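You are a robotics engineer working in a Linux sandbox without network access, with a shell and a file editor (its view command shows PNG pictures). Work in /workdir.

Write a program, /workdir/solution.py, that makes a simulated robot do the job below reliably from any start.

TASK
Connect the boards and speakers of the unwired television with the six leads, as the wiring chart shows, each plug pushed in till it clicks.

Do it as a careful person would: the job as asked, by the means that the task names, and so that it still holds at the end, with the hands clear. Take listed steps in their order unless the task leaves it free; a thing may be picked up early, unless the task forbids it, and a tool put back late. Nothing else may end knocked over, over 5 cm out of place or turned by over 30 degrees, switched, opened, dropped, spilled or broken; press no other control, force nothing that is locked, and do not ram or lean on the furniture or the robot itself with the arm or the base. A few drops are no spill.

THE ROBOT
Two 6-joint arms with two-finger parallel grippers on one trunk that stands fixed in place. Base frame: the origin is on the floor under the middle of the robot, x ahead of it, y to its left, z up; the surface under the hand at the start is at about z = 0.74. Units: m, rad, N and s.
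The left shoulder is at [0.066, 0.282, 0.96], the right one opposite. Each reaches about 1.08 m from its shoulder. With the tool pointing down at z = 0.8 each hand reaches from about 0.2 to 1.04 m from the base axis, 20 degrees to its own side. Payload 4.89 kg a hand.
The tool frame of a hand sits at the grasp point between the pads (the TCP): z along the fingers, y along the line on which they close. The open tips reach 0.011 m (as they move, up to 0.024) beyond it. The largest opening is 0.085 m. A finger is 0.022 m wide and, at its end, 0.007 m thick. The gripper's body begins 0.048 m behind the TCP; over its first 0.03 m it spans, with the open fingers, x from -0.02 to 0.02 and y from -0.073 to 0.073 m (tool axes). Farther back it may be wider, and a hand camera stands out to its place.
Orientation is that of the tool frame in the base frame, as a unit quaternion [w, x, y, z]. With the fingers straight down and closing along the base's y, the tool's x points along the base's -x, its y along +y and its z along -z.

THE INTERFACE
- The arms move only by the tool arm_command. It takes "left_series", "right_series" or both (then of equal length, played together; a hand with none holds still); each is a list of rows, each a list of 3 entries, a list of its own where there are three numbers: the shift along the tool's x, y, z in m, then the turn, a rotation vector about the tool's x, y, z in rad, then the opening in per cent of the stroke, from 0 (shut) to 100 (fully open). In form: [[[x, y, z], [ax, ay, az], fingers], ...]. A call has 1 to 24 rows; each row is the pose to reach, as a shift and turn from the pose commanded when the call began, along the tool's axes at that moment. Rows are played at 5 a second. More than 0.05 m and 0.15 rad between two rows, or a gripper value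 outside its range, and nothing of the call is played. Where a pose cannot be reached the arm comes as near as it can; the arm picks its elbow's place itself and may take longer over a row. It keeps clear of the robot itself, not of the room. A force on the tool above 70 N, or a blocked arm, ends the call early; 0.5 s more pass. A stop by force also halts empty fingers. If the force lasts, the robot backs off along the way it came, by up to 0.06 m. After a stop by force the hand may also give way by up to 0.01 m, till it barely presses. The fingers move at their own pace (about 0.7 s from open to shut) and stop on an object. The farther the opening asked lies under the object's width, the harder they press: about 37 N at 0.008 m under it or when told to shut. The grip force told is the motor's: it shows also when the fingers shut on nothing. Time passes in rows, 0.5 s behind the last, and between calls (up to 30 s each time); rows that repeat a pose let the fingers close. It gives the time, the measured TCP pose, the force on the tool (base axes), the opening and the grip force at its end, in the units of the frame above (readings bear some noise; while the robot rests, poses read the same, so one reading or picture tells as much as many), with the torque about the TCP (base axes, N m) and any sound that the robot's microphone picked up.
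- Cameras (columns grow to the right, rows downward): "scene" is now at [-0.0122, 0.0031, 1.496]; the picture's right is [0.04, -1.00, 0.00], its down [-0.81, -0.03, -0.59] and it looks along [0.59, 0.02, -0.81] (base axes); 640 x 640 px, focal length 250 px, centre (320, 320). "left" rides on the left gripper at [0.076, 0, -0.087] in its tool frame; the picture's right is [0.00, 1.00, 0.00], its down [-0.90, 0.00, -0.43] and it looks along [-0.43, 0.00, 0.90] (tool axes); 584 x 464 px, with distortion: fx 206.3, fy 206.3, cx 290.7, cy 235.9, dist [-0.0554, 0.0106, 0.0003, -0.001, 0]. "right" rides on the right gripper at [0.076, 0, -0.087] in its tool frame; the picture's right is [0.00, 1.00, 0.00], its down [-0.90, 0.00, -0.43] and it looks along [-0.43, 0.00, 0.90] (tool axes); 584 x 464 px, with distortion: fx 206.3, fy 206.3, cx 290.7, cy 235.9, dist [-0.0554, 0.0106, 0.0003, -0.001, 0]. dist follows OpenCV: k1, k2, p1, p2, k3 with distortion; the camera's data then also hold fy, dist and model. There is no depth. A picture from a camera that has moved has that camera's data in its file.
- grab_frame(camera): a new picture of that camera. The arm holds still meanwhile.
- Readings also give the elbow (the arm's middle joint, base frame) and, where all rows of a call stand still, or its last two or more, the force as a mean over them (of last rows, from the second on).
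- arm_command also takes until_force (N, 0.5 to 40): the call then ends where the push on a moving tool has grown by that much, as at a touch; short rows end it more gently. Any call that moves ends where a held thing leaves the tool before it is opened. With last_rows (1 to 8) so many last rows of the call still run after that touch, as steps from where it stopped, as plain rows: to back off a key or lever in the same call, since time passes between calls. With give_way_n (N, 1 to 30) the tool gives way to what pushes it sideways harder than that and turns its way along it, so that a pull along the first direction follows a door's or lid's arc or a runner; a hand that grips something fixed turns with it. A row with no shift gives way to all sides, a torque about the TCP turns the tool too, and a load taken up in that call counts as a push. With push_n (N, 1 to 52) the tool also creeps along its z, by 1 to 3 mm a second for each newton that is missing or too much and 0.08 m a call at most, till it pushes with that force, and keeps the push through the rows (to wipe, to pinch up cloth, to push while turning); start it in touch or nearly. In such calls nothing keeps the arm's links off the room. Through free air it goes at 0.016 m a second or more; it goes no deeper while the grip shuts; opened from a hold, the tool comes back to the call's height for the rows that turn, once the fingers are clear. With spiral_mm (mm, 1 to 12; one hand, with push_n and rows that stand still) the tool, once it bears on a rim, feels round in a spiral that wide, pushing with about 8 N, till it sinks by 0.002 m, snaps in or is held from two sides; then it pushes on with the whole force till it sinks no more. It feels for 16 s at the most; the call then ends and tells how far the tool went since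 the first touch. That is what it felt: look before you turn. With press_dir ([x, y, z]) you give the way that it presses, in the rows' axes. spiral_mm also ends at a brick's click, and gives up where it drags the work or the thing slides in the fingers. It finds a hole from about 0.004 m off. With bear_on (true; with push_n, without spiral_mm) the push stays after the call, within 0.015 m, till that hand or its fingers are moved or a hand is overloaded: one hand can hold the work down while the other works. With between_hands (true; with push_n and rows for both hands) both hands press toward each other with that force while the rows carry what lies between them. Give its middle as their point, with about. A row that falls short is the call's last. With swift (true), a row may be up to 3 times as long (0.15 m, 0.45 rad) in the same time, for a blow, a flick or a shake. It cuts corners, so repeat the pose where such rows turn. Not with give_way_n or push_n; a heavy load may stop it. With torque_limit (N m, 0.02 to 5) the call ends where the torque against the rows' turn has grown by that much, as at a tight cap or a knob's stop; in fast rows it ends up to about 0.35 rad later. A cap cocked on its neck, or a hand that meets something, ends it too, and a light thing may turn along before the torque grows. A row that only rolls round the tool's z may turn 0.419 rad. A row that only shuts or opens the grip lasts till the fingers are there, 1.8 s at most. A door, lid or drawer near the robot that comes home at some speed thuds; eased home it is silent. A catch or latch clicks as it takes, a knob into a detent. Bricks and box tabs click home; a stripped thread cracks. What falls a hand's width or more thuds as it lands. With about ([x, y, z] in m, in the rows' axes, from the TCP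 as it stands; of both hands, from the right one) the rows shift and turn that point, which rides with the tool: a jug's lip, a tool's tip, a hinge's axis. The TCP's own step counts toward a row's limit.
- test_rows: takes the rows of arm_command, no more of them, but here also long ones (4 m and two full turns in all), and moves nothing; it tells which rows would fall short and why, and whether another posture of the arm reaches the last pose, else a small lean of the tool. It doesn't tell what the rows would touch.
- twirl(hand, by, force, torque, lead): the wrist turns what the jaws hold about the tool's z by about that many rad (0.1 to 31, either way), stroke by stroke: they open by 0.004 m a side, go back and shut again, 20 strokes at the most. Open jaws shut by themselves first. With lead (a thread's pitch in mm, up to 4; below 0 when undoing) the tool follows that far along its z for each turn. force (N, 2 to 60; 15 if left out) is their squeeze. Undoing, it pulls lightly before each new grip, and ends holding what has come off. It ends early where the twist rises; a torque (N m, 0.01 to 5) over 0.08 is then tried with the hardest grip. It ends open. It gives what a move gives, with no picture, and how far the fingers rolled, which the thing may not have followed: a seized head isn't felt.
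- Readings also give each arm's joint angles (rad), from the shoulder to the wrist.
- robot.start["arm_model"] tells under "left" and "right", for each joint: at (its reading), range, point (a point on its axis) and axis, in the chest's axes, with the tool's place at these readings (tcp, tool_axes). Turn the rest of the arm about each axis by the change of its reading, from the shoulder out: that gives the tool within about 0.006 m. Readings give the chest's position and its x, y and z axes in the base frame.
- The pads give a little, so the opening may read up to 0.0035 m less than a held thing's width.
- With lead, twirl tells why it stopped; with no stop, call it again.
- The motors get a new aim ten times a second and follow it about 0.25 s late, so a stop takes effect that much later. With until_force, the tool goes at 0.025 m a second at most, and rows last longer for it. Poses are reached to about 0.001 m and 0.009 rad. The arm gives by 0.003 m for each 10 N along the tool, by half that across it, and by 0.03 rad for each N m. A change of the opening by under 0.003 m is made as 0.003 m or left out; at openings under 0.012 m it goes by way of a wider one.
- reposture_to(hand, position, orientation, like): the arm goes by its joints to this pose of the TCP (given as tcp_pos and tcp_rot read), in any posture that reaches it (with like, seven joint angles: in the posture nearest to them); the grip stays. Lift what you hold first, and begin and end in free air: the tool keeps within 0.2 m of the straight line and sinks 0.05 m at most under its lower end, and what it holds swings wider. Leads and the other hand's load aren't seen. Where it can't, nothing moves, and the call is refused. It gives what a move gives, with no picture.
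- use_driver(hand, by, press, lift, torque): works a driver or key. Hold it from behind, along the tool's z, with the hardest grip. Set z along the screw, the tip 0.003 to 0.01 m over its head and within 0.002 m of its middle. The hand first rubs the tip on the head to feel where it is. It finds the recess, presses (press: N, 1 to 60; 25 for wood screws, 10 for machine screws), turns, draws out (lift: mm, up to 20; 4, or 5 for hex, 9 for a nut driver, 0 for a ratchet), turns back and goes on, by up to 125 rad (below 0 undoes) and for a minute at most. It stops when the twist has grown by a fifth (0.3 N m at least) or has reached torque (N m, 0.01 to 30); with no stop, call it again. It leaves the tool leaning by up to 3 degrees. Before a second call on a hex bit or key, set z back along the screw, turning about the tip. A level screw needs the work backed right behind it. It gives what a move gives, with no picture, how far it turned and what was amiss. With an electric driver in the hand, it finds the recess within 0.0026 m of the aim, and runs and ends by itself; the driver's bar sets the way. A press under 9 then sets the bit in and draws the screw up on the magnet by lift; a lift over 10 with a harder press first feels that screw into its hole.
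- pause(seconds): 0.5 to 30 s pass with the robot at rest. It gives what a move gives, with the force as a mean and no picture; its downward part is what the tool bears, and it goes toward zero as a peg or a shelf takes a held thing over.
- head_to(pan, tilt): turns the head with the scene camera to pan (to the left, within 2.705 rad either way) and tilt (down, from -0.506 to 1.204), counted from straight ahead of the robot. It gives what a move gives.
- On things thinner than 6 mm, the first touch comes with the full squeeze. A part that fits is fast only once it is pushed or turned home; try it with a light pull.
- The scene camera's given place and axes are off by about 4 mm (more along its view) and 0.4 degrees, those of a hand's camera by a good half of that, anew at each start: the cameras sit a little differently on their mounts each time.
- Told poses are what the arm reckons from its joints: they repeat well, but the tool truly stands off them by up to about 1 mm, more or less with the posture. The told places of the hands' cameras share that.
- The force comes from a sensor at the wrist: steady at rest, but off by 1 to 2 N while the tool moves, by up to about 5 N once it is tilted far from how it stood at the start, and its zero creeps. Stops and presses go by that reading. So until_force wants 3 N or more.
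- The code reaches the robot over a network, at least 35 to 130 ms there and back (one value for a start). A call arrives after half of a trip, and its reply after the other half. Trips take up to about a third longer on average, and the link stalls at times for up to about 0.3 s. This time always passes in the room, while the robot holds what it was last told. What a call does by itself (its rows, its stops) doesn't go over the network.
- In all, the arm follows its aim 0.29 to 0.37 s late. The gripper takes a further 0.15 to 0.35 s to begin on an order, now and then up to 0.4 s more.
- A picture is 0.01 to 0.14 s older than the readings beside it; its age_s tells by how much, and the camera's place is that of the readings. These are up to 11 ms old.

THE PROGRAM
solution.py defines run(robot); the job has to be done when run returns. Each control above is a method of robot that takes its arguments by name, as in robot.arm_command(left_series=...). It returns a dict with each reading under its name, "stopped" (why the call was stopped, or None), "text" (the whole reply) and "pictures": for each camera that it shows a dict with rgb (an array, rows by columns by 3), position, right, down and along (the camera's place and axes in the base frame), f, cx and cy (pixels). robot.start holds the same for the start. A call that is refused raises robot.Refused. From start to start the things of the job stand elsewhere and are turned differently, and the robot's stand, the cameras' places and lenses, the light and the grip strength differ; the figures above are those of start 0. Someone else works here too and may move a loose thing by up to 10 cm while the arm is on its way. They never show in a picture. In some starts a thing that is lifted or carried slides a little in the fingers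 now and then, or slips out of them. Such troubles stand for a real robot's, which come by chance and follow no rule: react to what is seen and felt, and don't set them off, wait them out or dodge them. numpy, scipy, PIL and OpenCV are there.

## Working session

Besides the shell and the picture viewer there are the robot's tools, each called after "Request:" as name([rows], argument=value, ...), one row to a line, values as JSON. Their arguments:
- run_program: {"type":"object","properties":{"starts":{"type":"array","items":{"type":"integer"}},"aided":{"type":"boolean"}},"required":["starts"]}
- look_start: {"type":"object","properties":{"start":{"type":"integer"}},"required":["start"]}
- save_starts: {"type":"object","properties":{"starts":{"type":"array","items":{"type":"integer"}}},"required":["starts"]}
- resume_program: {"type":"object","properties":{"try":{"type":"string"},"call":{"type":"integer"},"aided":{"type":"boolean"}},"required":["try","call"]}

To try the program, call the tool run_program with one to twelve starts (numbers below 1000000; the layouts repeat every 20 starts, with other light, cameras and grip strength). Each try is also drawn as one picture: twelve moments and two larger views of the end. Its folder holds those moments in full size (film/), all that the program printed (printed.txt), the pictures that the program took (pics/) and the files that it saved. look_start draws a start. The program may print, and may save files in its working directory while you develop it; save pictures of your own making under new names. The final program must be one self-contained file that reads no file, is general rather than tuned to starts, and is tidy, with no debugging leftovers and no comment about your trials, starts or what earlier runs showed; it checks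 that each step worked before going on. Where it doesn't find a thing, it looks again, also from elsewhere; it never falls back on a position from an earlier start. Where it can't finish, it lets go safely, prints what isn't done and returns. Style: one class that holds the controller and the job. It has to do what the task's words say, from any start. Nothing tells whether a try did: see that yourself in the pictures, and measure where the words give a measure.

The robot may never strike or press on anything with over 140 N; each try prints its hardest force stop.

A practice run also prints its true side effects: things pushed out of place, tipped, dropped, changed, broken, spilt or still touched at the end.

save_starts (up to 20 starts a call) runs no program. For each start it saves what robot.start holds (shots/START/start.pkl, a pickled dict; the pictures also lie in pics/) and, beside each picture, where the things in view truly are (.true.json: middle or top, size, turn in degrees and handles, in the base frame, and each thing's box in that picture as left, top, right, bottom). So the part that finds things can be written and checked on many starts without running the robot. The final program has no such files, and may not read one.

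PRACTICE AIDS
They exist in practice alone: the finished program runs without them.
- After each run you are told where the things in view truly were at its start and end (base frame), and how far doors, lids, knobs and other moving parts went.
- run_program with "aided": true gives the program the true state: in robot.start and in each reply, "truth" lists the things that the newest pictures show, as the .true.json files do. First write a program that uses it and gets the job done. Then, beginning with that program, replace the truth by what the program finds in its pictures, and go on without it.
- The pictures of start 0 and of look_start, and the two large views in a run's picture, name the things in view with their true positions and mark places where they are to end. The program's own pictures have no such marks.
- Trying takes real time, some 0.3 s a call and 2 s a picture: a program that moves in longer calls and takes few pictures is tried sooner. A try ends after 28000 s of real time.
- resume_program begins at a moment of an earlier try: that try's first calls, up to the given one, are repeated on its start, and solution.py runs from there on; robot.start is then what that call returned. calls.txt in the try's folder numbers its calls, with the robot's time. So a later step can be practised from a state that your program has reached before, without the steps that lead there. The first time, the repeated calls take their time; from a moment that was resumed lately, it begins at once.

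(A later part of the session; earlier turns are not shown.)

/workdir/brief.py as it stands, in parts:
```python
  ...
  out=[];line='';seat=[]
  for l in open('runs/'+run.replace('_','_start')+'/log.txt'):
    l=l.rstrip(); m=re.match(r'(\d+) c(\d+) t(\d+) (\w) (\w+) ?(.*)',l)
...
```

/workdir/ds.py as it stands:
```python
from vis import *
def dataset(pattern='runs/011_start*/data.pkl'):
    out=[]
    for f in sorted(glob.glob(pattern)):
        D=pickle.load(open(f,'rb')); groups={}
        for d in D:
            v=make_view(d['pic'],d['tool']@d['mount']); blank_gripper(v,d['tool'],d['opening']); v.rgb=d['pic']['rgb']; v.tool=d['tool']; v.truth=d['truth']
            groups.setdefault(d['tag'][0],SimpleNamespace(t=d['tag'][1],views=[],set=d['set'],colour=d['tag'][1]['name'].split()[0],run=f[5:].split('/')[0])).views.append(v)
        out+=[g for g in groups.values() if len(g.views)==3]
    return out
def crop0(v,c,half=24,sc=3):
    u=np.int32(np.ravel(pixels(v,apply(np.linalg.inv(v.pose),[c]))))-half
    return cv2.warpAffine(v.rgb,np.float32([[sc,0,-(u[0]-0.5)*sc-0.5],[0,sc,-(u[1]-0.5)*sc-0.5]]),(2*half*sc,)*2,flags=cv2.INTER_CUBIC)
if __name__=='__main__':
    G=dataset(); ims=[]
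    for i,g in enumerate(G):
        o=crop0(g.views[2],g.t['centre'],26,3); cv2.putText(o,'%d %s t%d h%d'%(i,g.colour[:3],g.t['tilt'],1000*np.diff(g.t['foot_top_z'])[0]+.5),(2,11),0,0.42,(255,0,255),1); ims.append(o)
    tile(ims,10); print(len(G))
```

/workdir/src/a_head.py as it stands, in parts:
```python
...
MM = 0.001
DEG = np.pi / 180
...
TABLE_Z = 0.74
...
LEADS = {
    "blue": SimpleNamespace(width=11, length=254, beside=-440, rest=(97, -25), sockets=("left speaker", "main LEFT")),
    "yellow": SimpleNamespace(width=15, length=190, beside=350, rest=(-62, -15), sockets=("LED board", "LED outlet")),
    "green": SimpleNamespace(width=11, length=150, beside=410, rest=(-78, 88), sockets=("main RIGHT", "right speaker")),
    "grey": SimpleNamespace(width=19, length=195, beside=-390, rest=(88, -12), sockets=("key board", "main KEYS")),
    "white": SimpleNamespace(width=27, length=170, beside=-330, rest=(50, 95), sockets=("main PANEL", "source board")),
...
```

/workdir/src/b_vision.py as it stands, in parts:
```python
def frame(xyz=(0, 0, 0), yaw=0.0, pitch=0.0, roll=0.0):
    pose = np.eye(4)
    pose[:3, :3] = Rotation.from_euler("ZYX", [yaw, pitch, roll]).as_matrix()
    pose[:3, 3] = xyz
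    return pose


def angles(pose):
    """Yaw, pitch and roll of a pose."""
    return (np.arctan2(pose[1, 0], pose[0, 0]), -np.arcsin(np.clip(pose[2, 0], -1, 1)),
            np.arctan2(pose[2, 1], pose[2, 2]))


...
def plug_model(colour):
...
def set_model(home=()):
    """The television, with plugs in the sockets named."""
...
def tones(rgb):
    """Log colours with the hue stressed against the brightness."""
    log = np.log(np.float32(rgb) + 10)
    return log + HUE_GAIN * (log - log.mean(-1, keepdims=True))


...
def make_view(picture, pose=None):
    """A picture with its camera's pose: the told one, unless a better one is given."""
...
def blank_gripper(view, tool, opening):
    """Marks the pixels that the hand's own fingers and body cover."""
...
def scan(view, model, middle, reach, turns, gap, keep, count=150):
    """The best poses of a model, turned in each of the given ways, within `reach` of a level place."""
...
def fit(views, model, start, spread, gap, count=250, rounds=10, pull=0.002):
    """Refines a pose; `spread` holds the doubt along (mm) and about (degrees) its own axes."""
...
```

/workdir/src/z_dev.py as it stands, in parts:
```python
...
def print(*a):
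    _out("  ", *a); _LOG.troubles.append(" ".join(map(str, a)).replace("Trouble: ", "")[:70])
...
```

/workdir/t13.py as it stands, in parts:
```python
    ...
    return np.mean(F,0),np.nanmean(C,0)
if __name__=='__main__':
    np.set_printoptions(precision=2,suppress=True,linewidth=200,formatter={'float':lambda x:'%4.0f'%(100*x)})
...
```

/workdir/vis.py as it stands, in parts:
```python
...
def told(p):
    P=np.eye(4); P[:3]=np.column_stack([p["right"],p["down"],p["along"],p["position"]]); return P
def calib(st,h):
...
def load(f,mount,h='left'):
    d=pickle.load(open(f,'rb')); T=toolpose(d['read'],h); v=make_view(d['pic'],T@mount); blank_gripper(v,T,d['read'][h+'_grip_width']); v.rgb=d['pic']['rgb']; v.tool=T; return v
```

View /workdir/v/a.png

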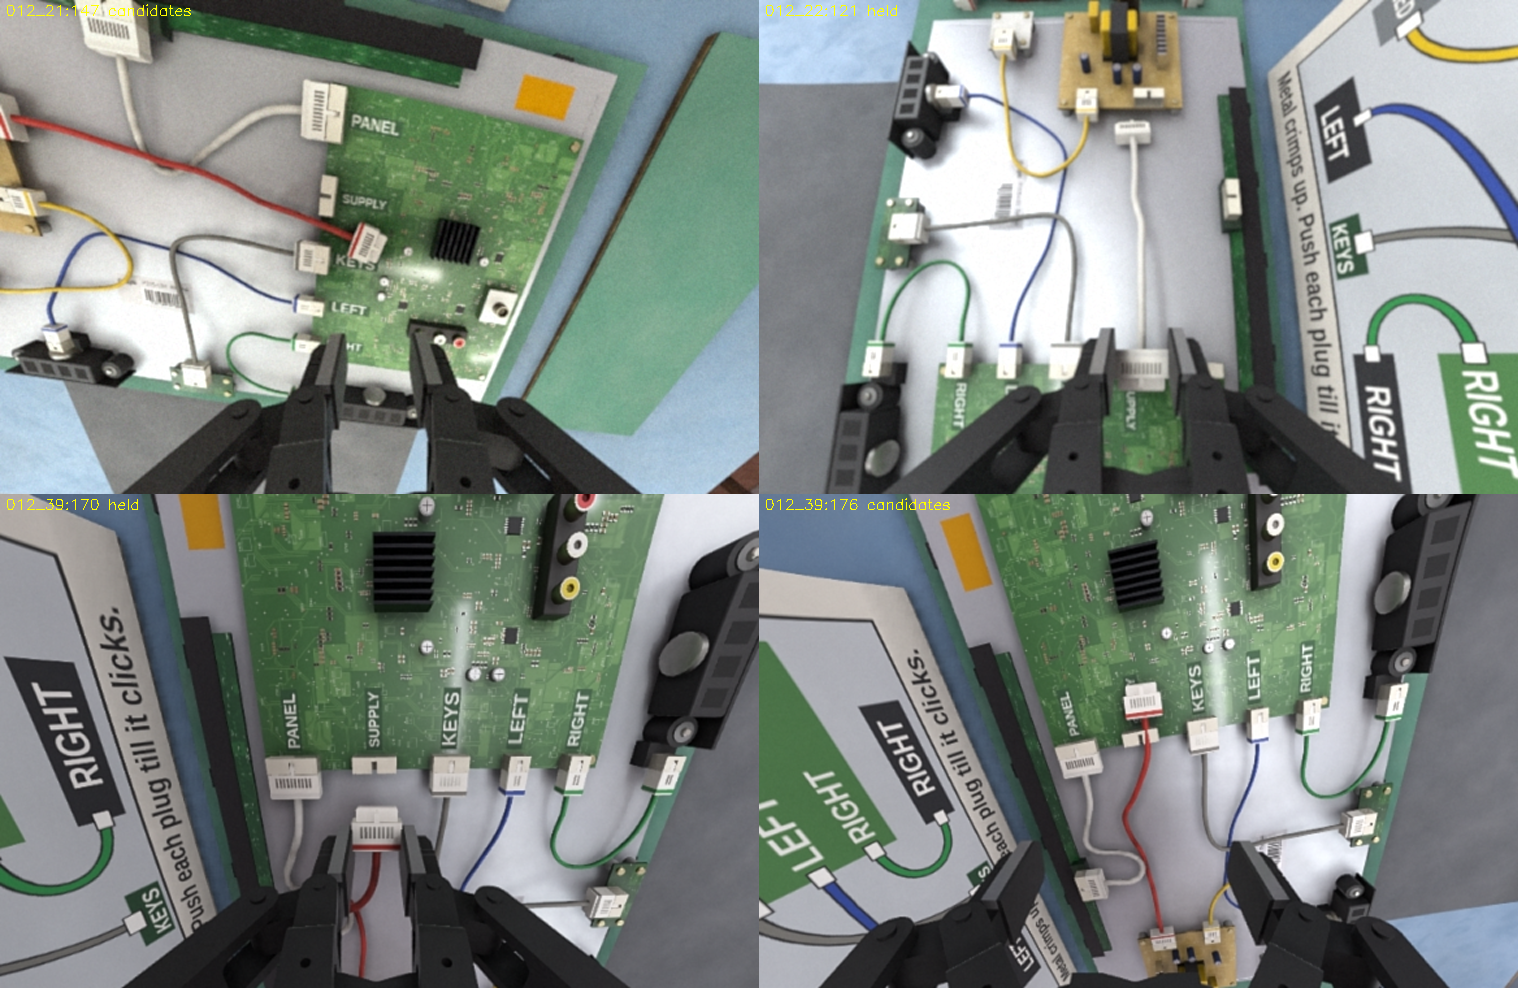

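```bash
cd /workdir; ls runs/012_start22/pics | grep scene | head -8; cat runs/012_start22/pics/$(ls runs/012_start22/pics | grep scene.json | head -1) | tr -d ' \n' | cut -c1-400; echo; cat > t15.py <<'E'
from vis import *
from PIL import Image
from multiprocessing import Pool
import re
def pic(f):
    j=json.load(open(f)); c=j.get('camera',j); p={k:np.array(c[k]) if isinstance(c[k],list) else c[k] for k in ('position','right','down','along','f','cx','cy')}
    p['rgb']=np.array(Image.open(f[:-5]+'.png').convert('RGB')); return p
cases=[]
for r in sorted(glob.glob('runs/01[02]_start*')):
    log=open(r+('/log.txt' if '012' in r else '/printed.txt')).read()
    xy=np.array(re.search(r' set .*?<(\S+) (\S+)',log).groups(),float)/1000
    fs=[f for f in sorted(glob.glob(r+'/pics/*scene.json')) if '/000_' not in f]
    for f in (fs[:1] if '010' in r else fs[:4]): cases.append((f,xy))
full=set_model()
models={'full':full,'big':full[:12]}
def one(c):
    f,xy=c; v=make_view(pic(f)); out=f[5:].replace('start','').replace('/pics/',' ')[:12]
    for k,m in models.items():
      for gap in (16,10):
        R=scan(v,m,np.array([.72,.1,TABLE_Z]),.35,[frame(yaw=y*DEG) for y in range(-24,25,4)],gap*MM,4,count=400)
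        t=[s for s,P in R if np.linalg.norm(P[:2,3]-xy)<.025]; o=[s for s,P in R if np.linalg.norm(P[:2,3]-xy)>=.025]
        out+=' | %s%d %2.0f/%2.0f'%(k,gap,100*max(t,default=-.09),100*max(o))
    return out
if __name__=='__main__':
    with Pool(2) as p: print('\n'.join(p.map(one,cases)))
E
OMP_NUM_THREADS=1 python3 t15.py
```

```text
000_scene.json
000_scene.png
013_scene.json
013_scene.png
029_scene.json
029_scene.png
1003_scene.json
1003_scene.png
{"position":[-0.0006,-0.0051,1.5146],"right":[-0.0596,-0.9982,0.0],"down":[-0.6502,0.0388,-0.7588],"along":[0.7574,-0.0452,-0.6514],"f":285.1,"cx":320.0,"cy":320.0,"age_s":0.035}

010_0 013_sc | full16 12/-6 | full10 -1/-7 | big16 14/-2 | big10  9/ 0
010_11 013_s | full16  7/-8 | full10 -2/-6 | big16 15/-1 | big10  9/-3
010_15 013_s | full16  4/-8 | full10 -4/-9 | big16 13/-1 | big10  6/-4
010_18 013_s | full16  3/-5 | full10 -2/-5 | big16 13/ 1 | big10  6/-1
010_5 013_sc | full16  9/-3 | full10  1/-5 | big16 15/ 1 | big10 11/-2
010_7 013_sc | full16 10/-5 | full10  1/-6 | big16 16/ 1 | big10 11/-2
012_21 013_s | full16  6/-4 | full10 -3/-5 | big16 16/ 2 | big10  5/-1
012_21 1001_ | full16 -9/-4 | full10 -9/-4 | big16  7/ 2 | big10  0/-1
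012_21 1014_ | full16 -9/-4 | full10 -9/-4 | big16  7/ 1 | big10  2/-1
012_21 1027_ | full16 -9/-5 | full10 -9/-5 | big16  7/ 1 | big10  0/-0
012_22 013_s | full16  3/-6 | full10 -2/-7 | big16 12/ 1 | big10  6/-1
012_22 029_s | full16  1/-6 | full10 -4/-7 | big16 -9/12 | big10  5/ 5
012_22 1003_ | full16 -9/-6 | full10 -9/-7 | big16  8/-0 | big10  3/-1
012_22 1017_ | full16 -6/-6 | full10 -9/-7 | big16  7/-0 | big10  4/-1
012_25 013_s | full16  3/-4 | full10 -6/-6 | big16 14/ 1 | big10  6/-2
012_25 030_s | full16  5/-3 | full10 -3/-6 | big16 16/-0 | big10  8/-2
012_26 013_s | full16  4/-6 | full10 -4/-6 | big16 14/ 0 | big10  5/-3
012_35 013_s | full16  5/-7 | full10 -2/-7 | big16 13/ 0 | big10  7/-3
012_39 013_s | full16  7/-7 | full10 -1/-6 | big16 16/ 1 | big10  9/-3
012_39 110_s | full16  4/-7 | full10 -4/-6 | big16 13/-1 | big10  6/-3
012_39 488_s | full16 -7/-7 | full10 -9/-6 | big16  5/-1 | big10  1/-3
```

```bash
cd /workdir; cat > t16.py <<'E'
from ds import *
from multiprocessing import Pool
import re
def views_of(views):
    vs=[]
    for d in views:
        v=SimpleNamespace(**d); v.log=tones(cv2.GaussianBlur(np.float32(d['rgb']),(0,0),0.5)); blank_gripper(v,d['tool'],d['opening']); vs.append(v)
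    return vs
cases=[]
for r in sorted(glob.glob('runs/012_start*')):
    L=open(r+'/log.txt').read().split('\n')
    for a,b in zip(L,L[1:]):
        m=re.match(r'(\d+) .* plug .*TRUE.* p(-?\d+)\)',b)
        if ' before ' in a and m and int(m[1])<200: cases.append((r+'/n%03d.pkl'%int(m[1]),int(m[2])))
def one(c):
    tag,name,views,found,S,hand,mount=pickle.load(open(c[0],'rb')); vs=views_of(views); m=plug_model(name); P=found[0][1]
    s0,P=fit(vs,m,frame(P[:3,3],angles(P)[0]),(.5,.5,.8,0,0,2),1.8*MM)
    Q=fit(vs,m,P,(1,1,2,0,10,3),2.2*MM)[1]; s1,Q=fit(vs,m,Q,(.5,.5,1,0,5,2),1.5*MM,count=500)
    return name,c[1],angles(Q)[1]/DEG,s1-fit(vs,m,P,(.5,.5,1,0,0,2),1.5*MM,count=500)[0]
if __name__=='__main__':
    with Pool(2) as p: R=p.map(one,cases)
    for c in LEADS: print(c,' '.join('%d:%.0f(%.0f)'%(r[1],r[2],100*r[3]) for r in R if r[0]==c))
E
OMP_NUM_THREADS=1 python3 t16.py
```

```text
blue 0:-0(-0) 0:3(-1) 0:0(1) 0:5(-0) 0:0(0) 0:-2(0) 0:-1(-0) 0:-1(-0) 0:4(-2) 0:2(-1) 0:2(-1) 11:9(-0) 25:29(5) 0:0(-0)
yellow 0:4(-1) 0:2(-1) 0:2(-1) 0:3(-1) 0:4(-0) 0:3(-0) 0:1(2) 0:2(-0) 0:3(1) 0:2(1) 0:6(0) 0:2(-0)
green 0:4(1) 0:2(-0) 0:1(-0) 0:2(1) 0:3(0) 0:0(-0) 0:1(-0) 0:1(-1) 0:-2(-0) 0:1(-0) 0:-1(1)
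grey 0:0(1) 2:4(-1) 0:4(1) 0:2(-0) 0:2(0) 0:2(0) 0:4(1) 0:5(1) 0:3(-2) 0:3(0) 0:2(-1) 1:-4(1)
white 0:-1(1) 0:2(-1) 0:3(1) 0:2(0) 0:2(0) 0:3(1) 0:-1(0) 0:3(1) 0:1(-1) 0:0(-0) 0:-0(1) 0:-0(0) 0:-1(0) 0:0(-0)
red 0:-1(2) 0:3(1) 0:2(-1) -4:-7(0) 0:-1(-0) -1:-1(-0) 0:4(-0) -2:-1(2) 0:3(-1) 0:3(-1) 0:2(-0) 8:10(3) 7:7(-0) 7:7(-1) 2:3(-0)
```

```bash
cd /workdir; ls; wc -l src/*; cat mk.sh; cat src/a_head.py; cat src/z_dev.py
```

```text
ba.py
base.py
brief.py
cal0.npy
ds.py
fitsock.py
geo.py
hz.py
ik.py
labels.pkl
mk.sh
mont.py
neg.pkl
nv.py
pics
runs
shots
show.py
solution.py
src
src_010
start0
t.py
t10.py
t11.py
t12.py
t13.py
t14.py
t15.py
t16.py
t2.py
t3.py
t4.py
t5.py
t6.py
t7.py
t8.py
t9.py
v
vis.py
   65 src/a_head.py
  277 src/b_vision.py
   80 src/c_arm.py
  487 src/d_job.py
   73 src/y_collect.py
   58 src/z_dev.py
 1040 total
#!/bin/bash
cd /workdir; cat src/a_head.py src/b_vision.py src/c_arm.py src/d_job.py src/z_dev.py > solution.py; [ -n "$1" ] && echo "$1" >> solution.py; python3 -c "import solution"
"""Wires the television: six leads, twelve plugs, each pushed home till it clicks.

Plugs, sockets, the set and the fingers are modelled as coloured boxes and found by
comparing the colour steps across their edges with the pictures. Poses are 4x4 matrices
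in metres. A plug's frame sits in the front face of its body, x along the nose and z
through the crimps; it equals the frame of its socket when the plug is home.
"""
from functools import lru_cache
from types import SimpleNamespace

import cv2
import numpy as np
from scipy.spatial.transform import Rotation

MM = 0.001
DEG = np.pi / 180

# Heights over the table (mm) of the surfaces on which a plug can lie, and of the socket axes.
MAT, CHASSIS, BOARD, SOCKET_AXIS = 8, 23, 33, 37.7
TABLE_Z = 0.74
TRAVEL_Z = TABLE_Z + 0.115
HANDS = ("left", "right")
STROKE = 0.085
HANG = 0.085  # How far behind a held plug the other one hangs.
NOSE_ON_ROOF = 7.3 * MM  # How far over the socket's axis a plug is while its nose presses on the roof.
CHART_X, STAGE_X = 150, -265  # Behind the set stands the chart; before it the table is free (set's frame, mm).
TRIES, ROUNDS = 9, 3

# Socket mouths in the set's frame: x, y (mm) and the heading (degrees) in which a plug enters.
SOCKETS = {
    "source board": (117, 40, 0),
    "main PANEL": (92, -75, -90),
    "main SUPPLY": (48, -75, -90),
    "main KEYS": (7, -75, -90),
    "main LEFT": (-30, -75, -90),
    "main RIGHT": (-64, -75, -90),
    "right speaker": (-120, -75, -90),
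    "key board": (-114, 20, 180),
    "left speaker": (-98, 135, 180),
    "LED board": (-58, 190, 90),
    "LED outlet": (14, 125, 90),
    "supply outlet": (62, 125, 90),
}

# The wiring chart, in the order of work; sizes and places in mm in the set's frame. A lead is
# first looked for beside the set at y = `beside`. While its first socket is plugged, the free
# plug lies at `rest`.
LEADS = {
    "blue": SimpleNamespace(width=11, length=254, beside=-440, rest=(97, -25), sockets=("left speaker", "main LEFT")),
    "yellow": SimpleNamespace(width=15, length=190, beside=350, rest=(-62, -15), sockets=("LED board", "LED outlet")),
    "green": SimpleNamespace(width=11, length=150, beside=410, rest=(-78, 88), sockets=("main RIGHT", "right speaker")),
    "grey": SimpleNamespace(width=19, length=195, beside=-390, rest=(88, -12), sockets=("key board", "main KEYS")),
    "white": SimpleNamespace(width=27, length=170, beside=-330, rest=(50, 95), sockets=("main PANEL", "source board")),
    "red": SimpleNamespace(width=23, length=216, beside=290, rest=(68, -112), sockets=("supply outlet", "main SUPPLY")),
}

COLOURS = {
    "plastic": (205, 198, 192), "crimps": (140, 135, 132), "socket": (205, 195, 180), "slot": (85, 78, 68),
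    "red": (160, 48, 45), "yellow": (180, 145, 40), "green": (45, 120, 62), "blue": (40, 58, 135),
    "grey": (105, 105, 103), "white": (200, 198, 194), "steel": (165, 162, 172), "board": (70, 115, 68),
    "paper board": (145, 115, 65), "pale board": (160, 155, 152), "black": (38, 38, 40),
    "pad": (30, 30, 31), "finger": (70, 70, 72),
}
TEXTURED = ("crimps", "slot", "board", "paper board")
HUE_GAIN = 1.5


import pickle, time, builtins
_LOG = SimpleNamespace(job=None, n=0, crops=[], t0=time.time(), pics=0, truth=[], calls=0, troubles=[], file=None)
def _out(*a):
    if _LOG.file is None: _LOG.file = open("log.txt", "w")
    builtins.print(*a, file=_LOG.file, flush=True)
def print(*a):
    _out("  ", *a); _LOG.troubles.append(" ".join(map(str, a)).replace("Trouble: ", "")[:70])
def _fmt(v):
    if isinstance(v, np.ndarray) and v.shape == (4, 4):
        return "<%s|%s>" % (" ".join("%.1f" % x for x in v[:3, 3] / MM), " ".join("%.1f" % (a / DEG) for a in angles(v)))
    if isinstance(v, np.ndarray): return "[" + " ".join("%.2f" % x for x in v.ravel()) + "]"
    if isinstance(v, (float, np.floating)): return "%.2f" % v
    if isinstance(v, (list, tuple)): return "(" + " ".join(_fmt(x) for x in v) + ")"
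    return str(v)
def note(tag, *args):
    job = _LOG.job
    if tag == "hang": return
    args = list(args); _LOG.n += 1
    if len(args) > 2 and isinstance(args[1], list) and args[1] and isinstance(args[1][0], SimpleNamespace):
        name, views, found = args[:3]
        pickle.dump((tag, name, [dict(vars(v), log=None) for v in views], found, job.set, job.hand, job.mount[job.hand]), open("n%03d.pkl" % _LOG.n, "wb"))
        rel = np.linalg.inv(job.set) if job.set is not None and tag != "held" else np.eye(4)
        args = [name, "p%d" % _LOG.pics, [(s, rel @ p) if len(args) == 3 else s for s, p in found]] + args[3:]
        if tag in ("plug", "held"):
            P = found[0][1] if tag == "plug" else job.tool() @ found[0][1]
            T = [t for t in _LOG.truth if t["name"] == name + " lead plug" and np.linalg.norm(t["centre"] - P[:3, 3]) < 0.03]
            if T: args.append("TRUE(%s p%d)" % (",".join("%.0f" % x for x in apply(np.linalg.inv(P), T[0]["centre"]) / MM + (4.1, 0, 0)), 90 - T[0]["tilt"]))
    _out(_LOG.n, "c%d t%.0f" % (_LOG.calls, job.state["clock"]), job.hand[0].upper(), tag, *map(_fmt, args))
_mv = make_view
def make_view(picture, pose=None):
    v = _mv(picture, pose); v.rgb = picture["rgb"]; return v
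_lk = Wiring.look
def _look(self):
    v = _lk(self); v.tool = self.tool(); v.opening = self.state[self.hand + "_grip_width"]; return v
Wiring.look = _look
class _Spy:
    def __init__(s, r): s.r = r; s.start = r.start; s.Refused = r.Refused
    def __getattr__(s, k):
        def f(**kw):
            o = getattr(s.r, k)(**kw); _LOG.calls += 1; _LOG.pics += k == "grab_frame"
            if k == "grab_frame": _LOG.truth = o.get("truth", [])
            extra = [l[:90] for l in o["text"].split("\n") if l.startswith("heard") and l != "heard: snap" or "short" in l]
            if o.get("stopped") and "as much as was asked" not in o["stopped"] or extra:
                _out("   ! c%d" % _LOG.calls, (o.get("stopped") or "")[:90], extra)
                if any("pop" in l for l in extra): _LOG.troubles.append("POP")
            return o
        return f
def run(robot):
    job = _LOG.job = Wiring(_Spy(robot))
    if globals().get("ONLY"):
        _cn = job.connect
        job.connect = lambda c: _cn(c) if c in ONLY else None
        globals()["ROUNDS"] = 1
    if globals().get("inject"): inject(job)
    job.run()
    builtins.print(" | ".join(_LOG.troubles)[-700:], "| real %.0f s" % (time.time() - _LOG.t0))
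```

```bash
cd /workdir; cat src/b_vision.py
```

```text
def frame(xyz=(0, 0, 0), yaw=0.0, pitch=0.0, roll=0.0):
    pose = np.eye(4)
    pose[:3, :3] = Rotation.from_euler("ZYX", [yaw, pitch, roll]).as_matrix()
    pose[:3, 3] = xyz
    return pose


def angles(pose):
    """Yaw, pitch and roll of a pose."""
    return (np.arctan2(pose[1, 0], pose[0, 0]), -np.arcsin(np.clip(pose[2, 0], -1, 1)),
            np.arctan2(pose[2, 1], pose[2, 2]))


def shifted(pose, shift):
    moved = pose.copy()
    moved[:3, 3] += shift
    return moved


def apply(pose, points):
    return np.asarray(points) @ pose[:3, :3].T + pose[:3, 3]


def wrap(angle):
    return (angle + np.pi) % (2 * np.pi) - np.pi


def distance(a, b):
    return np.linalg.norm(a[:3, 3] - b[:3, 3])


# A model is a list of boxes: (colour, x from, x to, y from, y to, z from, z to), in mm.

def plug_model(colour):
    half = LEADS[colour].width / 2
    return [("plastic", -14, 0, -half, half, -4.5, 4.5),
            ("plastic", 0, 5.8, 2 - half, half - 2, -2.7, 2.7),
            (colour, -13.6, -10.7, -half - 0.1, half + 0.1, -4.6, 4.6),
            ("crimps", -7.8, -2.3, 3.9 - half, half - 3.9, 4.4, 4.55),
            (colour, -24, -14, -0.9 - half / 12, 0.9 + half / 12, -1.4, 1.4)]


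def socket_model(name, gap=None):
    """A socket; with a gap (mm), also its plug, that far short of home."""
    colour = next(colour for colour, lead in LEADS.items() if name in lead.sockets)
    half = LEADS[colour].width / 2 + 0.1
    boxes = [("socket", 0, 8.4, -half, half, 3.2, 4.7), ("slot", 0, 6.4, -1.3, 1.3, 4.6, 4.75)]
    if gap is not None:
        boxes += [(shade, back - gap, front - gap, *span) for shade, back, front, *span in plug_model(colour)]
    return boxes


def socket_frame(name):
    x, y, heading = SOCKETS[name]
    return frame(np.array([x, y, SOCKET_AXIS]) * MM, heading * DEG)


def set_model(home=()):
    """The television, with plugs in the sockets named."""
    boxes = [("steel", -140, 143, -240, 240, 20, CHASSIS), ("board", -81, 109, -230, -75, 31.4, BOARD),
             ("paper board", -11, 89, 125, 230, 31.4, BOARD), ("pale board", -76, -40, 190, 232, 31.4, BOARD),
             ("board", -139, -114, -8, 48, 31.4, BOARD), ("black", -136, -111, 92, 178, CHASSIS, 45),
             ("black", -136, -111, -178, -92, CHASSIS, 45), ("black", -111, -98, 124, 146, CHASSIS, BOARD),
             ("black", -131, -109, -92, -75, CHASSIS, BOARD), ("black", 121, 143, -150, 150, CHASSIS, 25),
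             ("black", 117, 128, 21, 59, CHASSIS, BOARD), ("black", 20, 46, -178, -152, BOARD, 43)]
    for name in SOCKETS:
        for colour, *span in socket_model(name, 0 if name in home else None):
            ends = apply(socket_frame(name), np.reshape(span, (3, 2)).T * MM) / MM
            boxes.append((colour, *np.sort(ends, axis=0).T.ravel()))
    return boxes


def ground(x, y):
    """Height (mm) of the surface at a place (mm) in the set's frame."""
    tops = [box[6] for box in set_model() if box[1] <= x <= box[2] and box[3] <= y <= box[4]]
    return max(tops, default=MAT if abs(x) < 175 else 0)


def finger_model():
    """The wide open fingers in the tool's frame."""
    boxes = []
    for side in (-1, 1):
        boxes += [("pad", -10.6, 10.8, *sorted((side * 42.7, side * 44.3)), -24.8, 9.8),
                  ("finger", -10.8, 11, *sorted((side * 44.3, side * 49.6)), -25, 10),
                  ("pad", -9, 8, *sorted((side * 46, side * 56)), -50, -2)]
    return boxes


def tones(rgb):
    """Log colours with the hue stressed against the brightness."""
    log = np.log(np.float32(rgb) + 10)
    return log + HUE_GAIN * (log - log.mean(-1, keepdims=True))


def edge_pairs(model, eye, gap, count):
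    """Pairs of points, `gap` apart as seen from `eye`, with the colour step expected between them."""
    rng = np.random.default_rng(0)
    spans = np.array([box[1:] for box in model], float).reshape(-1, 3, 2) * MM
    names = [box[0] for box in model]
    tries = count * 30
    picked = spans[rng.integers(len(model), size=tries)]
    middles = rng.uniform(picked[..., 0] - gap, picked[..., 1] + gap)
    across = np.cross(middles - eye, rng.normal(size=(tries, 3)))
    across *= gap / 2 / np.linalg.norm(across, axis=1, keepdims=True)
    rays = np.stack([middles + across, middles - across]) - eye
    crossings = (spans - eye[:, None]) / rays[:, :, None, :, None]
    entries = crossings.min(-1)
    depths = np.where(entries.max(-1) < crossings.max(-1).min(-1), entries.max(-1), np.inf)
    hit, box = np.isfinite(depths.min(-1)), depths.argmin(-1)
    face = np.take_along_axis(entries.argmax(-1), box[..., None], -1)[..., 0]
    shade = tones([COLOURS[name] for name in names])[box]
    step = shade[0] - shade[1]
    plain = ~np.isin(names, TEXTURED)[box[0]]
    kinds = [hit[0] & ~hit[1], hit.all(0) & (np.linalg.norm(step, axis=1) > 0.2),
             hit.all(0) & (box[0] == box[1]) & (face[0] == face[1]) & plain]
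    edges = np.r_[np.flatnonzero(kinds[0]), np.flatnonzero(kinds[1])[::2]]
    edges, flats = rng.permutation(edges)[:count], np.flatnonzero(kinds[2])[:count // 3]
    keep = np.r_[edges, flats]
    kind = np.argmax(kinds, axis=0)[keep]
    step = np.where(kind[:, None] == 1, step[keep], shade[0, keep] - np.log(110.0))
    size = np.linalg.norm(step, axis=1)
    return SimpleNamespace(points=eye + rays[:, keep] * depths.min(-1).min(0)[keep, None], kind=kind,
                           way=np.float32(step / size[:, None]), size=np.float32(size),
                           weight=np.float32(np.where(kind == 2, -0.6 / max(len(flats), 1), 1 / len(edges))))


def agreement(step, kind, way, size):
    """How well seen colour steps fit an outline (kind 0), a known edge (1) or break a plain face (2)."""
    seen = np.sqrt(np.einsum("...i,...i", step, step))
    along = np.einsum("...i,...i", step, way)
    match = along - 0.6 * np.sqrt(np.maximum(seen ** 2 - along ** 2, 0))
    contrast = seen / (seen + 0.25)
    value = np.where(kind == 1, match / (np.abs(match) + 0.35 * size),
                     np.where((kind == 0) & (along < 0), 0.5 * contrast, contrast))
    return np.nan_to_num(value)


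def pixels(view, local):
    """Pixel columns and rows of points given in the camera's frame."""
    depth = np.maximum(local[..., 2], 0.005)
    x, y = local[..., 0] / depth, local[..., 1] / depth
    k1, k2, p1, p2, k3 = view.dist
    r2 = np.minimum(x * x + y * y, 4)
    radial = 1 + r2 * (k1 + r2 * (k2 + r2 * k3))
    return (np.float32(view.cx + view.fx * (x * radial + 2 * p1 * x * y + p2 * (r2 + 2 * x * x))),
            np.float32(view.cy + view.fy * (y * radial + p1 * (r2 + 2 * y * y) + 2 * p2 * x * y)))


def shades(view, local):
    """Log colours at a table of points in the camera's frame; NaN where nothing can be seen."""
    return cv2.remap(view.log, *pixels(view, local), cv2.INTER_LINEAR, borderValue=(np.nan,) * 3)


def make_view(picture, pose=None):
    """A picture with its camera's pose: the told one, unless a better one is given."""
    if pose is None:
        pose = np.eye(4)
        pose[:3] = np.column_stack([picture["right"], picture["down"], picture["along"], picture["position"]])
    smooth = cv2.GaussianBlur(np.float32(picture["rgb"]), (0, 0), 0.5)
    return SimpleNamespace(pose=pose, log=tones(smooth), fx=picture["f"],
                           fy=picture.get("fy", picture["f"]), cx=picture["cx"], cy=picture["cy"],
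                           dist=[float(k) for k in picture.get("dist", [0] * 5)])


def blank_gripper(view, tool, opening):
    """Marks the pixels that the hand's own fingers and body cover."""
    half, tip = opening / 2 / MM, fingertip(opening) / MM
    mask = np.zeros(view.log.shape[:2], np.uint8)
    parts = [[(11, half, half + 7.5, tip), (11, half, half + 7.5, tip - 38)],
             [(9, half + 3, half + 12, tip - 22), (12, half + 1, half + 22, tip - 40)],
             [(14, half + 1, half + 26, tip - 44), (20, 8, 62, -66)],
             [(16, 0, 45, -56), (40, 0, 62, -84)]]
    for side in (-1, 1):
        for part in parts:
            corners = [(x, side * y, z) for wide, *ys, z in part for x in (-wide, wide) for y in ys]
            outline = pixels(view, apply(np.linalg.inv(view.pose) @ tool, np.array(corners) * MM))
            cv2.fillConvexPoly(mask, cv2.convexHull(np.int32(np.round(np.column_stack(outline)))), 1)
    view.log[mask > 0] = np.nan


def fingertip(opening):
    """How far the fingertips reach beyond the TCP at this opening."""
    return np.sqrt(0.05715 ** 2 - (opening / 2 - 0.0049) ** 2) - 0.0327


@lru_cache(maxsize=None)
def distant_pairs(model, way, gap, count):
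    return edge_pairs(model, np.array(way) + 0.01, gap, count)


def scan(view, model, middle, reach, turns, gap, keep, count=150):
    """The best poses of a model, turned in each of the given ways, within `reach` of a level place."""
    cell = gap / 2.5
    margin = int(max(abs(v) for box in model for v in box[1:]) * 1.4 * MM / cell) + 5
    span = 2 * int(reach / cell)
    ticks = (np.arange(span + 2 * margin) - span / 2 - margin) * cell
    image = shades(view, apply(np.linalg.inv(view.pose), middle + np.stack(np.broadcast_arrays(ticks[:, None], ticks, 0), -1)))
    sight = view.pose[:3, 3] - middle
    sight /= np.linalg.norm(sight)
    maps, totals = {}, np.zeros((len(turns), span, span), np.float32)
    for total, turn in zip(totals, turns):
        pairs = distant_pairs(tuple(model), tuple(np.round(5 * sight @ turn[:3, :3])), gap, count)
        points = apply(turn, pairs.points)
        cells = np.round((points - points[..., 2:] * sight / sight[2])[..., :2] / cell).astype(int)
        for (i, j), (m, n), *edge, weight in zip(*cells, pairs.kind, pairs.way, pairs.size, pairs.weight):
            key = (i - m, j - n, edge[0], edge[2] if edge[0] == 1 else 0, edge[1][0] > 0)
            if key not in maps:
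                maps[key] = agreement(image - np.roll(image, key[:2], (0, 1)), *edge)
            total += weight * maps[key][margin + i:margin + i + span, margin + j:margin + j + span]
    best = totals.max(0)
    peaks = sorted(map(tuple, np.argwhere(best == cv2.dilate(best, np.ones((7, 7))))), key=lambda peak: -best[peak])
    return [(float(best[i, j]), shifted(turns[totals[:, i, j].argmax()], middle + [ticks[margin + i], ticks[margin + j], 0]))
            for i, j in peaks[:keep]]


def fit(views, model, start, spread, gap, count=250, rounds=10, pull=0.002):
    """Refines a pose; `spread` holds the doubt along (mm) and about (degrees) its own axes."""
    rng = np.random.default_rng(1)
    spread = np.array(spread) * np.repeat([MM, DEG], 3)
    to_camera = [np.linalg.inv(view.pose) @ start for view in views]
    pairs = [edge_pairs(model, np.linalg.inv(relative)[:3, 3], gap, count) for relative in to_camera]

    def poses_and_scores(samples):
        moves = np.tile(np.eye(4), (len(samples), 1, 1))
        moves[:, :3, :3] = Rotation.from_rotvec(samples[:, 3:] * spread[3:]).as_matrix()
        moves[:, :3, 3] = samples[:, :3] * spread[:3]
        total = 0
        for view, relative, pair in zip(views, to_camera, pairs):
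            placed = np.float32(relative @ moves)
            local = np.float32(pair.points.reshape(-1, 3)) @ placed[:, :3, :3].swapaxes(1, 2) + placed[:, None, :3, 3]
            near, far = np.split(shades(view, local), 2, axis=1)
            total = total + agreement(near - far, pair.kind, pair.way, pair.size) @ pair.weight
        return start @ moves, total / len(views)

    mean, scatter = np.zeros(6), np.diag(1.0 * (spread > 0))
    for _ in range(rounds):
        samples = rng.multivariate_normal(mean, scatter, 40 * np.count_nonzero(spread))
        scores = poses_and_scores(samples)[1] - pull * (samples ** 2).sum(1)
        elite = samples[np.argsort(-scores)[:len(samples) // 8]]
        mean, scatter = elite.mean(0), 0.75 * np.cov(elite.T) + 0.25 * scatter
    poses, scores = poses_and_scores(mean[None])
    return float(scores[0]), poses[0]


def fit_plug(views, colour, start):
    """Score and pose of a plug in several views; it counts as level unless a tilt fits clearly better."""
    model = plug_model(colour)
    pose = fit(views, model, frame(start[:3, 3], angles(start)[0]), (1.2, 1.2, 2.5, 0, 0, 6), 2.2 * MM)[1]
    level = fit(views, model, pose, (0.5, 0.5, 0.8, 0, 0, 2), 1.8 * MM)
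    pose = fit(views, model, level[1], (1, 1, 2, 14, 14, 4), 2.2 * MM)[1]
    tilted = fit(views, model, pose, (0.5, 0.5, 1, 6, 6, 2), 1.8 * MM)
    return tilted if tilted[0] > level[0] + 0.025 else level


def worn_colour(views, width, pose):
    """The lead whose colour the band and the cable of a plug show, if any."""
    across = np.linspace(2.5 - width / 2, width / 2 - 2.5, 9)
    lines = [[(x, y, 4.5) for y in across] for x in (-1.2, -9.3, -12.1)] + [[(x, 0, 0) for x in np.linspace(-24, -18, 9)]]
    seen = [np.median(shades(view, apply(np.linalg.inv(view.pose) @ pose, np.array(lines) * MM)), axis=1) for view in views]
    steps = [tone[2:] - tone[:2].max(0) for tone in seen if np.isfinite(tone).all()]
    if not steps:
        return ""
    steps, choices = np.mean(steps, axis=0), []
    for colour in LEADS:
        full = tones(COLOURS[colour]) - tones(COLOURS["plastic"])
        shares = np.clip(steps @ full / (full @ full), 0.7 if colour == "grey" else 0.4, 1.2)
        miss = np.average(np.linalg.norm(steps - np.outer(shares, full), axis=1), weights=(2, 1))
        choices.append((miss, colour if miss < 0.35 + 0.22 * np.linalg.norm(full) else ""))
    return min(choices)[1]


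def overlap(view, plug, other):
    """Whether the bodies of two plugs cover each other in a view."""
    first, second = ((offset(pose, -7) - view.pose)[:3, 3] for pose in (plug, other))
    return np.linalg.norm(np.cross(first, second)) < 0.008 * np.linalg.norm(second)
```

```bash
cd /workdir; cat src/c_arm.py
```

```text
def posture(hand, tool):
    """Pan, wrist roll and spare reach of an arm whose tool has this pose."""
    out = 1 if hand == "left" else -1
    wrist = tool[:3, 3] - 0.242 * tool[:3, 2] - (0.06, 0.42 * out, 0.96)
    pan = np.arctan2(wrist[1], wrist[0]) + out * np.arcsin(0.134 / max(np.hypot(*wrist[:2]), 0.134))
    ahead = np.array([np.cos(pan), np.sin(pan), 0])
    link = np.cross(tool[:3, 2], (-ahead[1], ahead[0], 0))
    link /= np.linalg.norm(link)
    joint = wrist - 0.1 * link
    return pan, np.arctan2(-link @ tool[:3, 1], -link @ tool[:3, 0]), 0.81 - np.hypot(joint @ ahead, joint[2])


def within_reach(hand, tool):
    """The pose, drawn toward the arm's base as far as need be."""
    for _ in range(6):
        pan, _, spare = posture(hand, tool)
        tool = shifted(tool, min(spare, 0) * np.array([np.cos(pan), np.sin(pan), 0]))
    return tool


def heading(tool):
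    return np.arctan2(tool[0, 1], -tool[1, 1])


def wrist_turn(hand, start, end):
    """The turn about the vertical between two tool poses that keeps the wrist off its stops."""
    (pan0, roll0, _), (pan1, roll1, _) = posture(hand, start), posture(hand, end)
    rough = pan1 - pan0 + roll1 - roll0
    return rough + wrap(heading(end) - heading(start) - rough)


def grasp(width, side, lean):
    """The tool's pose in the frame of a plug that it holds.

    The camera is over the nose (side 1) or over the cable (-1), and a positive lean puts the
    wrist behind the plug. The fingers stay clear of the ground and of the socket.
    """
    sin, cos = np.sin(lean), np.cos(lean)
    behind = min(22 * cos, 9.2 * cos / sin) - 11 * cos if lean > 0 else 11 * cos - 9.2 * sin / cos
    tips = np.array([-2.4 - behind, 0, 11 * abs(sin) - 3.7]) * MM
    tool = frame(pitch=-lean) @ frame(yaw=np.pi * (side < 0), roll=np.pi)
    return shifted(tool, tips - fingertip(width * MM) * tool[:3, 2])


def path(hand, start, end, step=0.04, eased=False):
    """Tool poses along a straight line, at most `step` apart; eased, it starts and ends gently."""
    turn = wrist_turn(hand, start, end)
    tilt = Rotation.from_matrix(start[:3, :3].T @ (frame(yaw=-turn) @ end)[:3, :3]).as_rotvec()
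    rows = max(distance(start, end) / step, (abs(turn) + np.linalg.norm(tilt)) / min(0.13, 6 * step + 0.02))
    count = int(max(1.6 * rows, 12) if eased else rows) + 1
    shares = np.arange(1, count + 1) / count
    poses = []
    for share in (1 - np.cos(np.pi * shares)) / 2 if eased else shares:
        pose = frame(start[:3, 3] + share * (end - start)[:3, 3], share * turn)
        pose[:3, :3] = pose[:3, :3] @ start[:3, :3] @ Rotation.from_rotvec(share * tilt).as_matrix()
        poses.append(within_reach(hand, pose))
    return poses


def at_height(pose, height):
    return shifted(pose, (0, 0, height - pose[2, 3]))


def offset(pose, x=0.0, y=0.0, z=0.0):
    """The pose shifted along its own axes by so many mm."""
    return pose @ frame(np.array([x, y, z]) * MM)


def bend(anchor, plug, socket):
    """The turn that takes a plug to its socket without looping a cable whose other end is at `anchor`."""
    out, (dx, dy) = angles(anchor)[0] + np.pi, (socket - anchor)[:2, 3]
    chord = np.arctan2(dy, dx)
    half = (wrap(chord - out) + wrap(angles(socket)[0] - chord)) / 2
    return half - wrap(angles(plug)[0] - out - half)


def heard(reply, sound):
    return any(sound in line for line in reply.get("text", "").splitlines() if line.startswith("heard"))
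```

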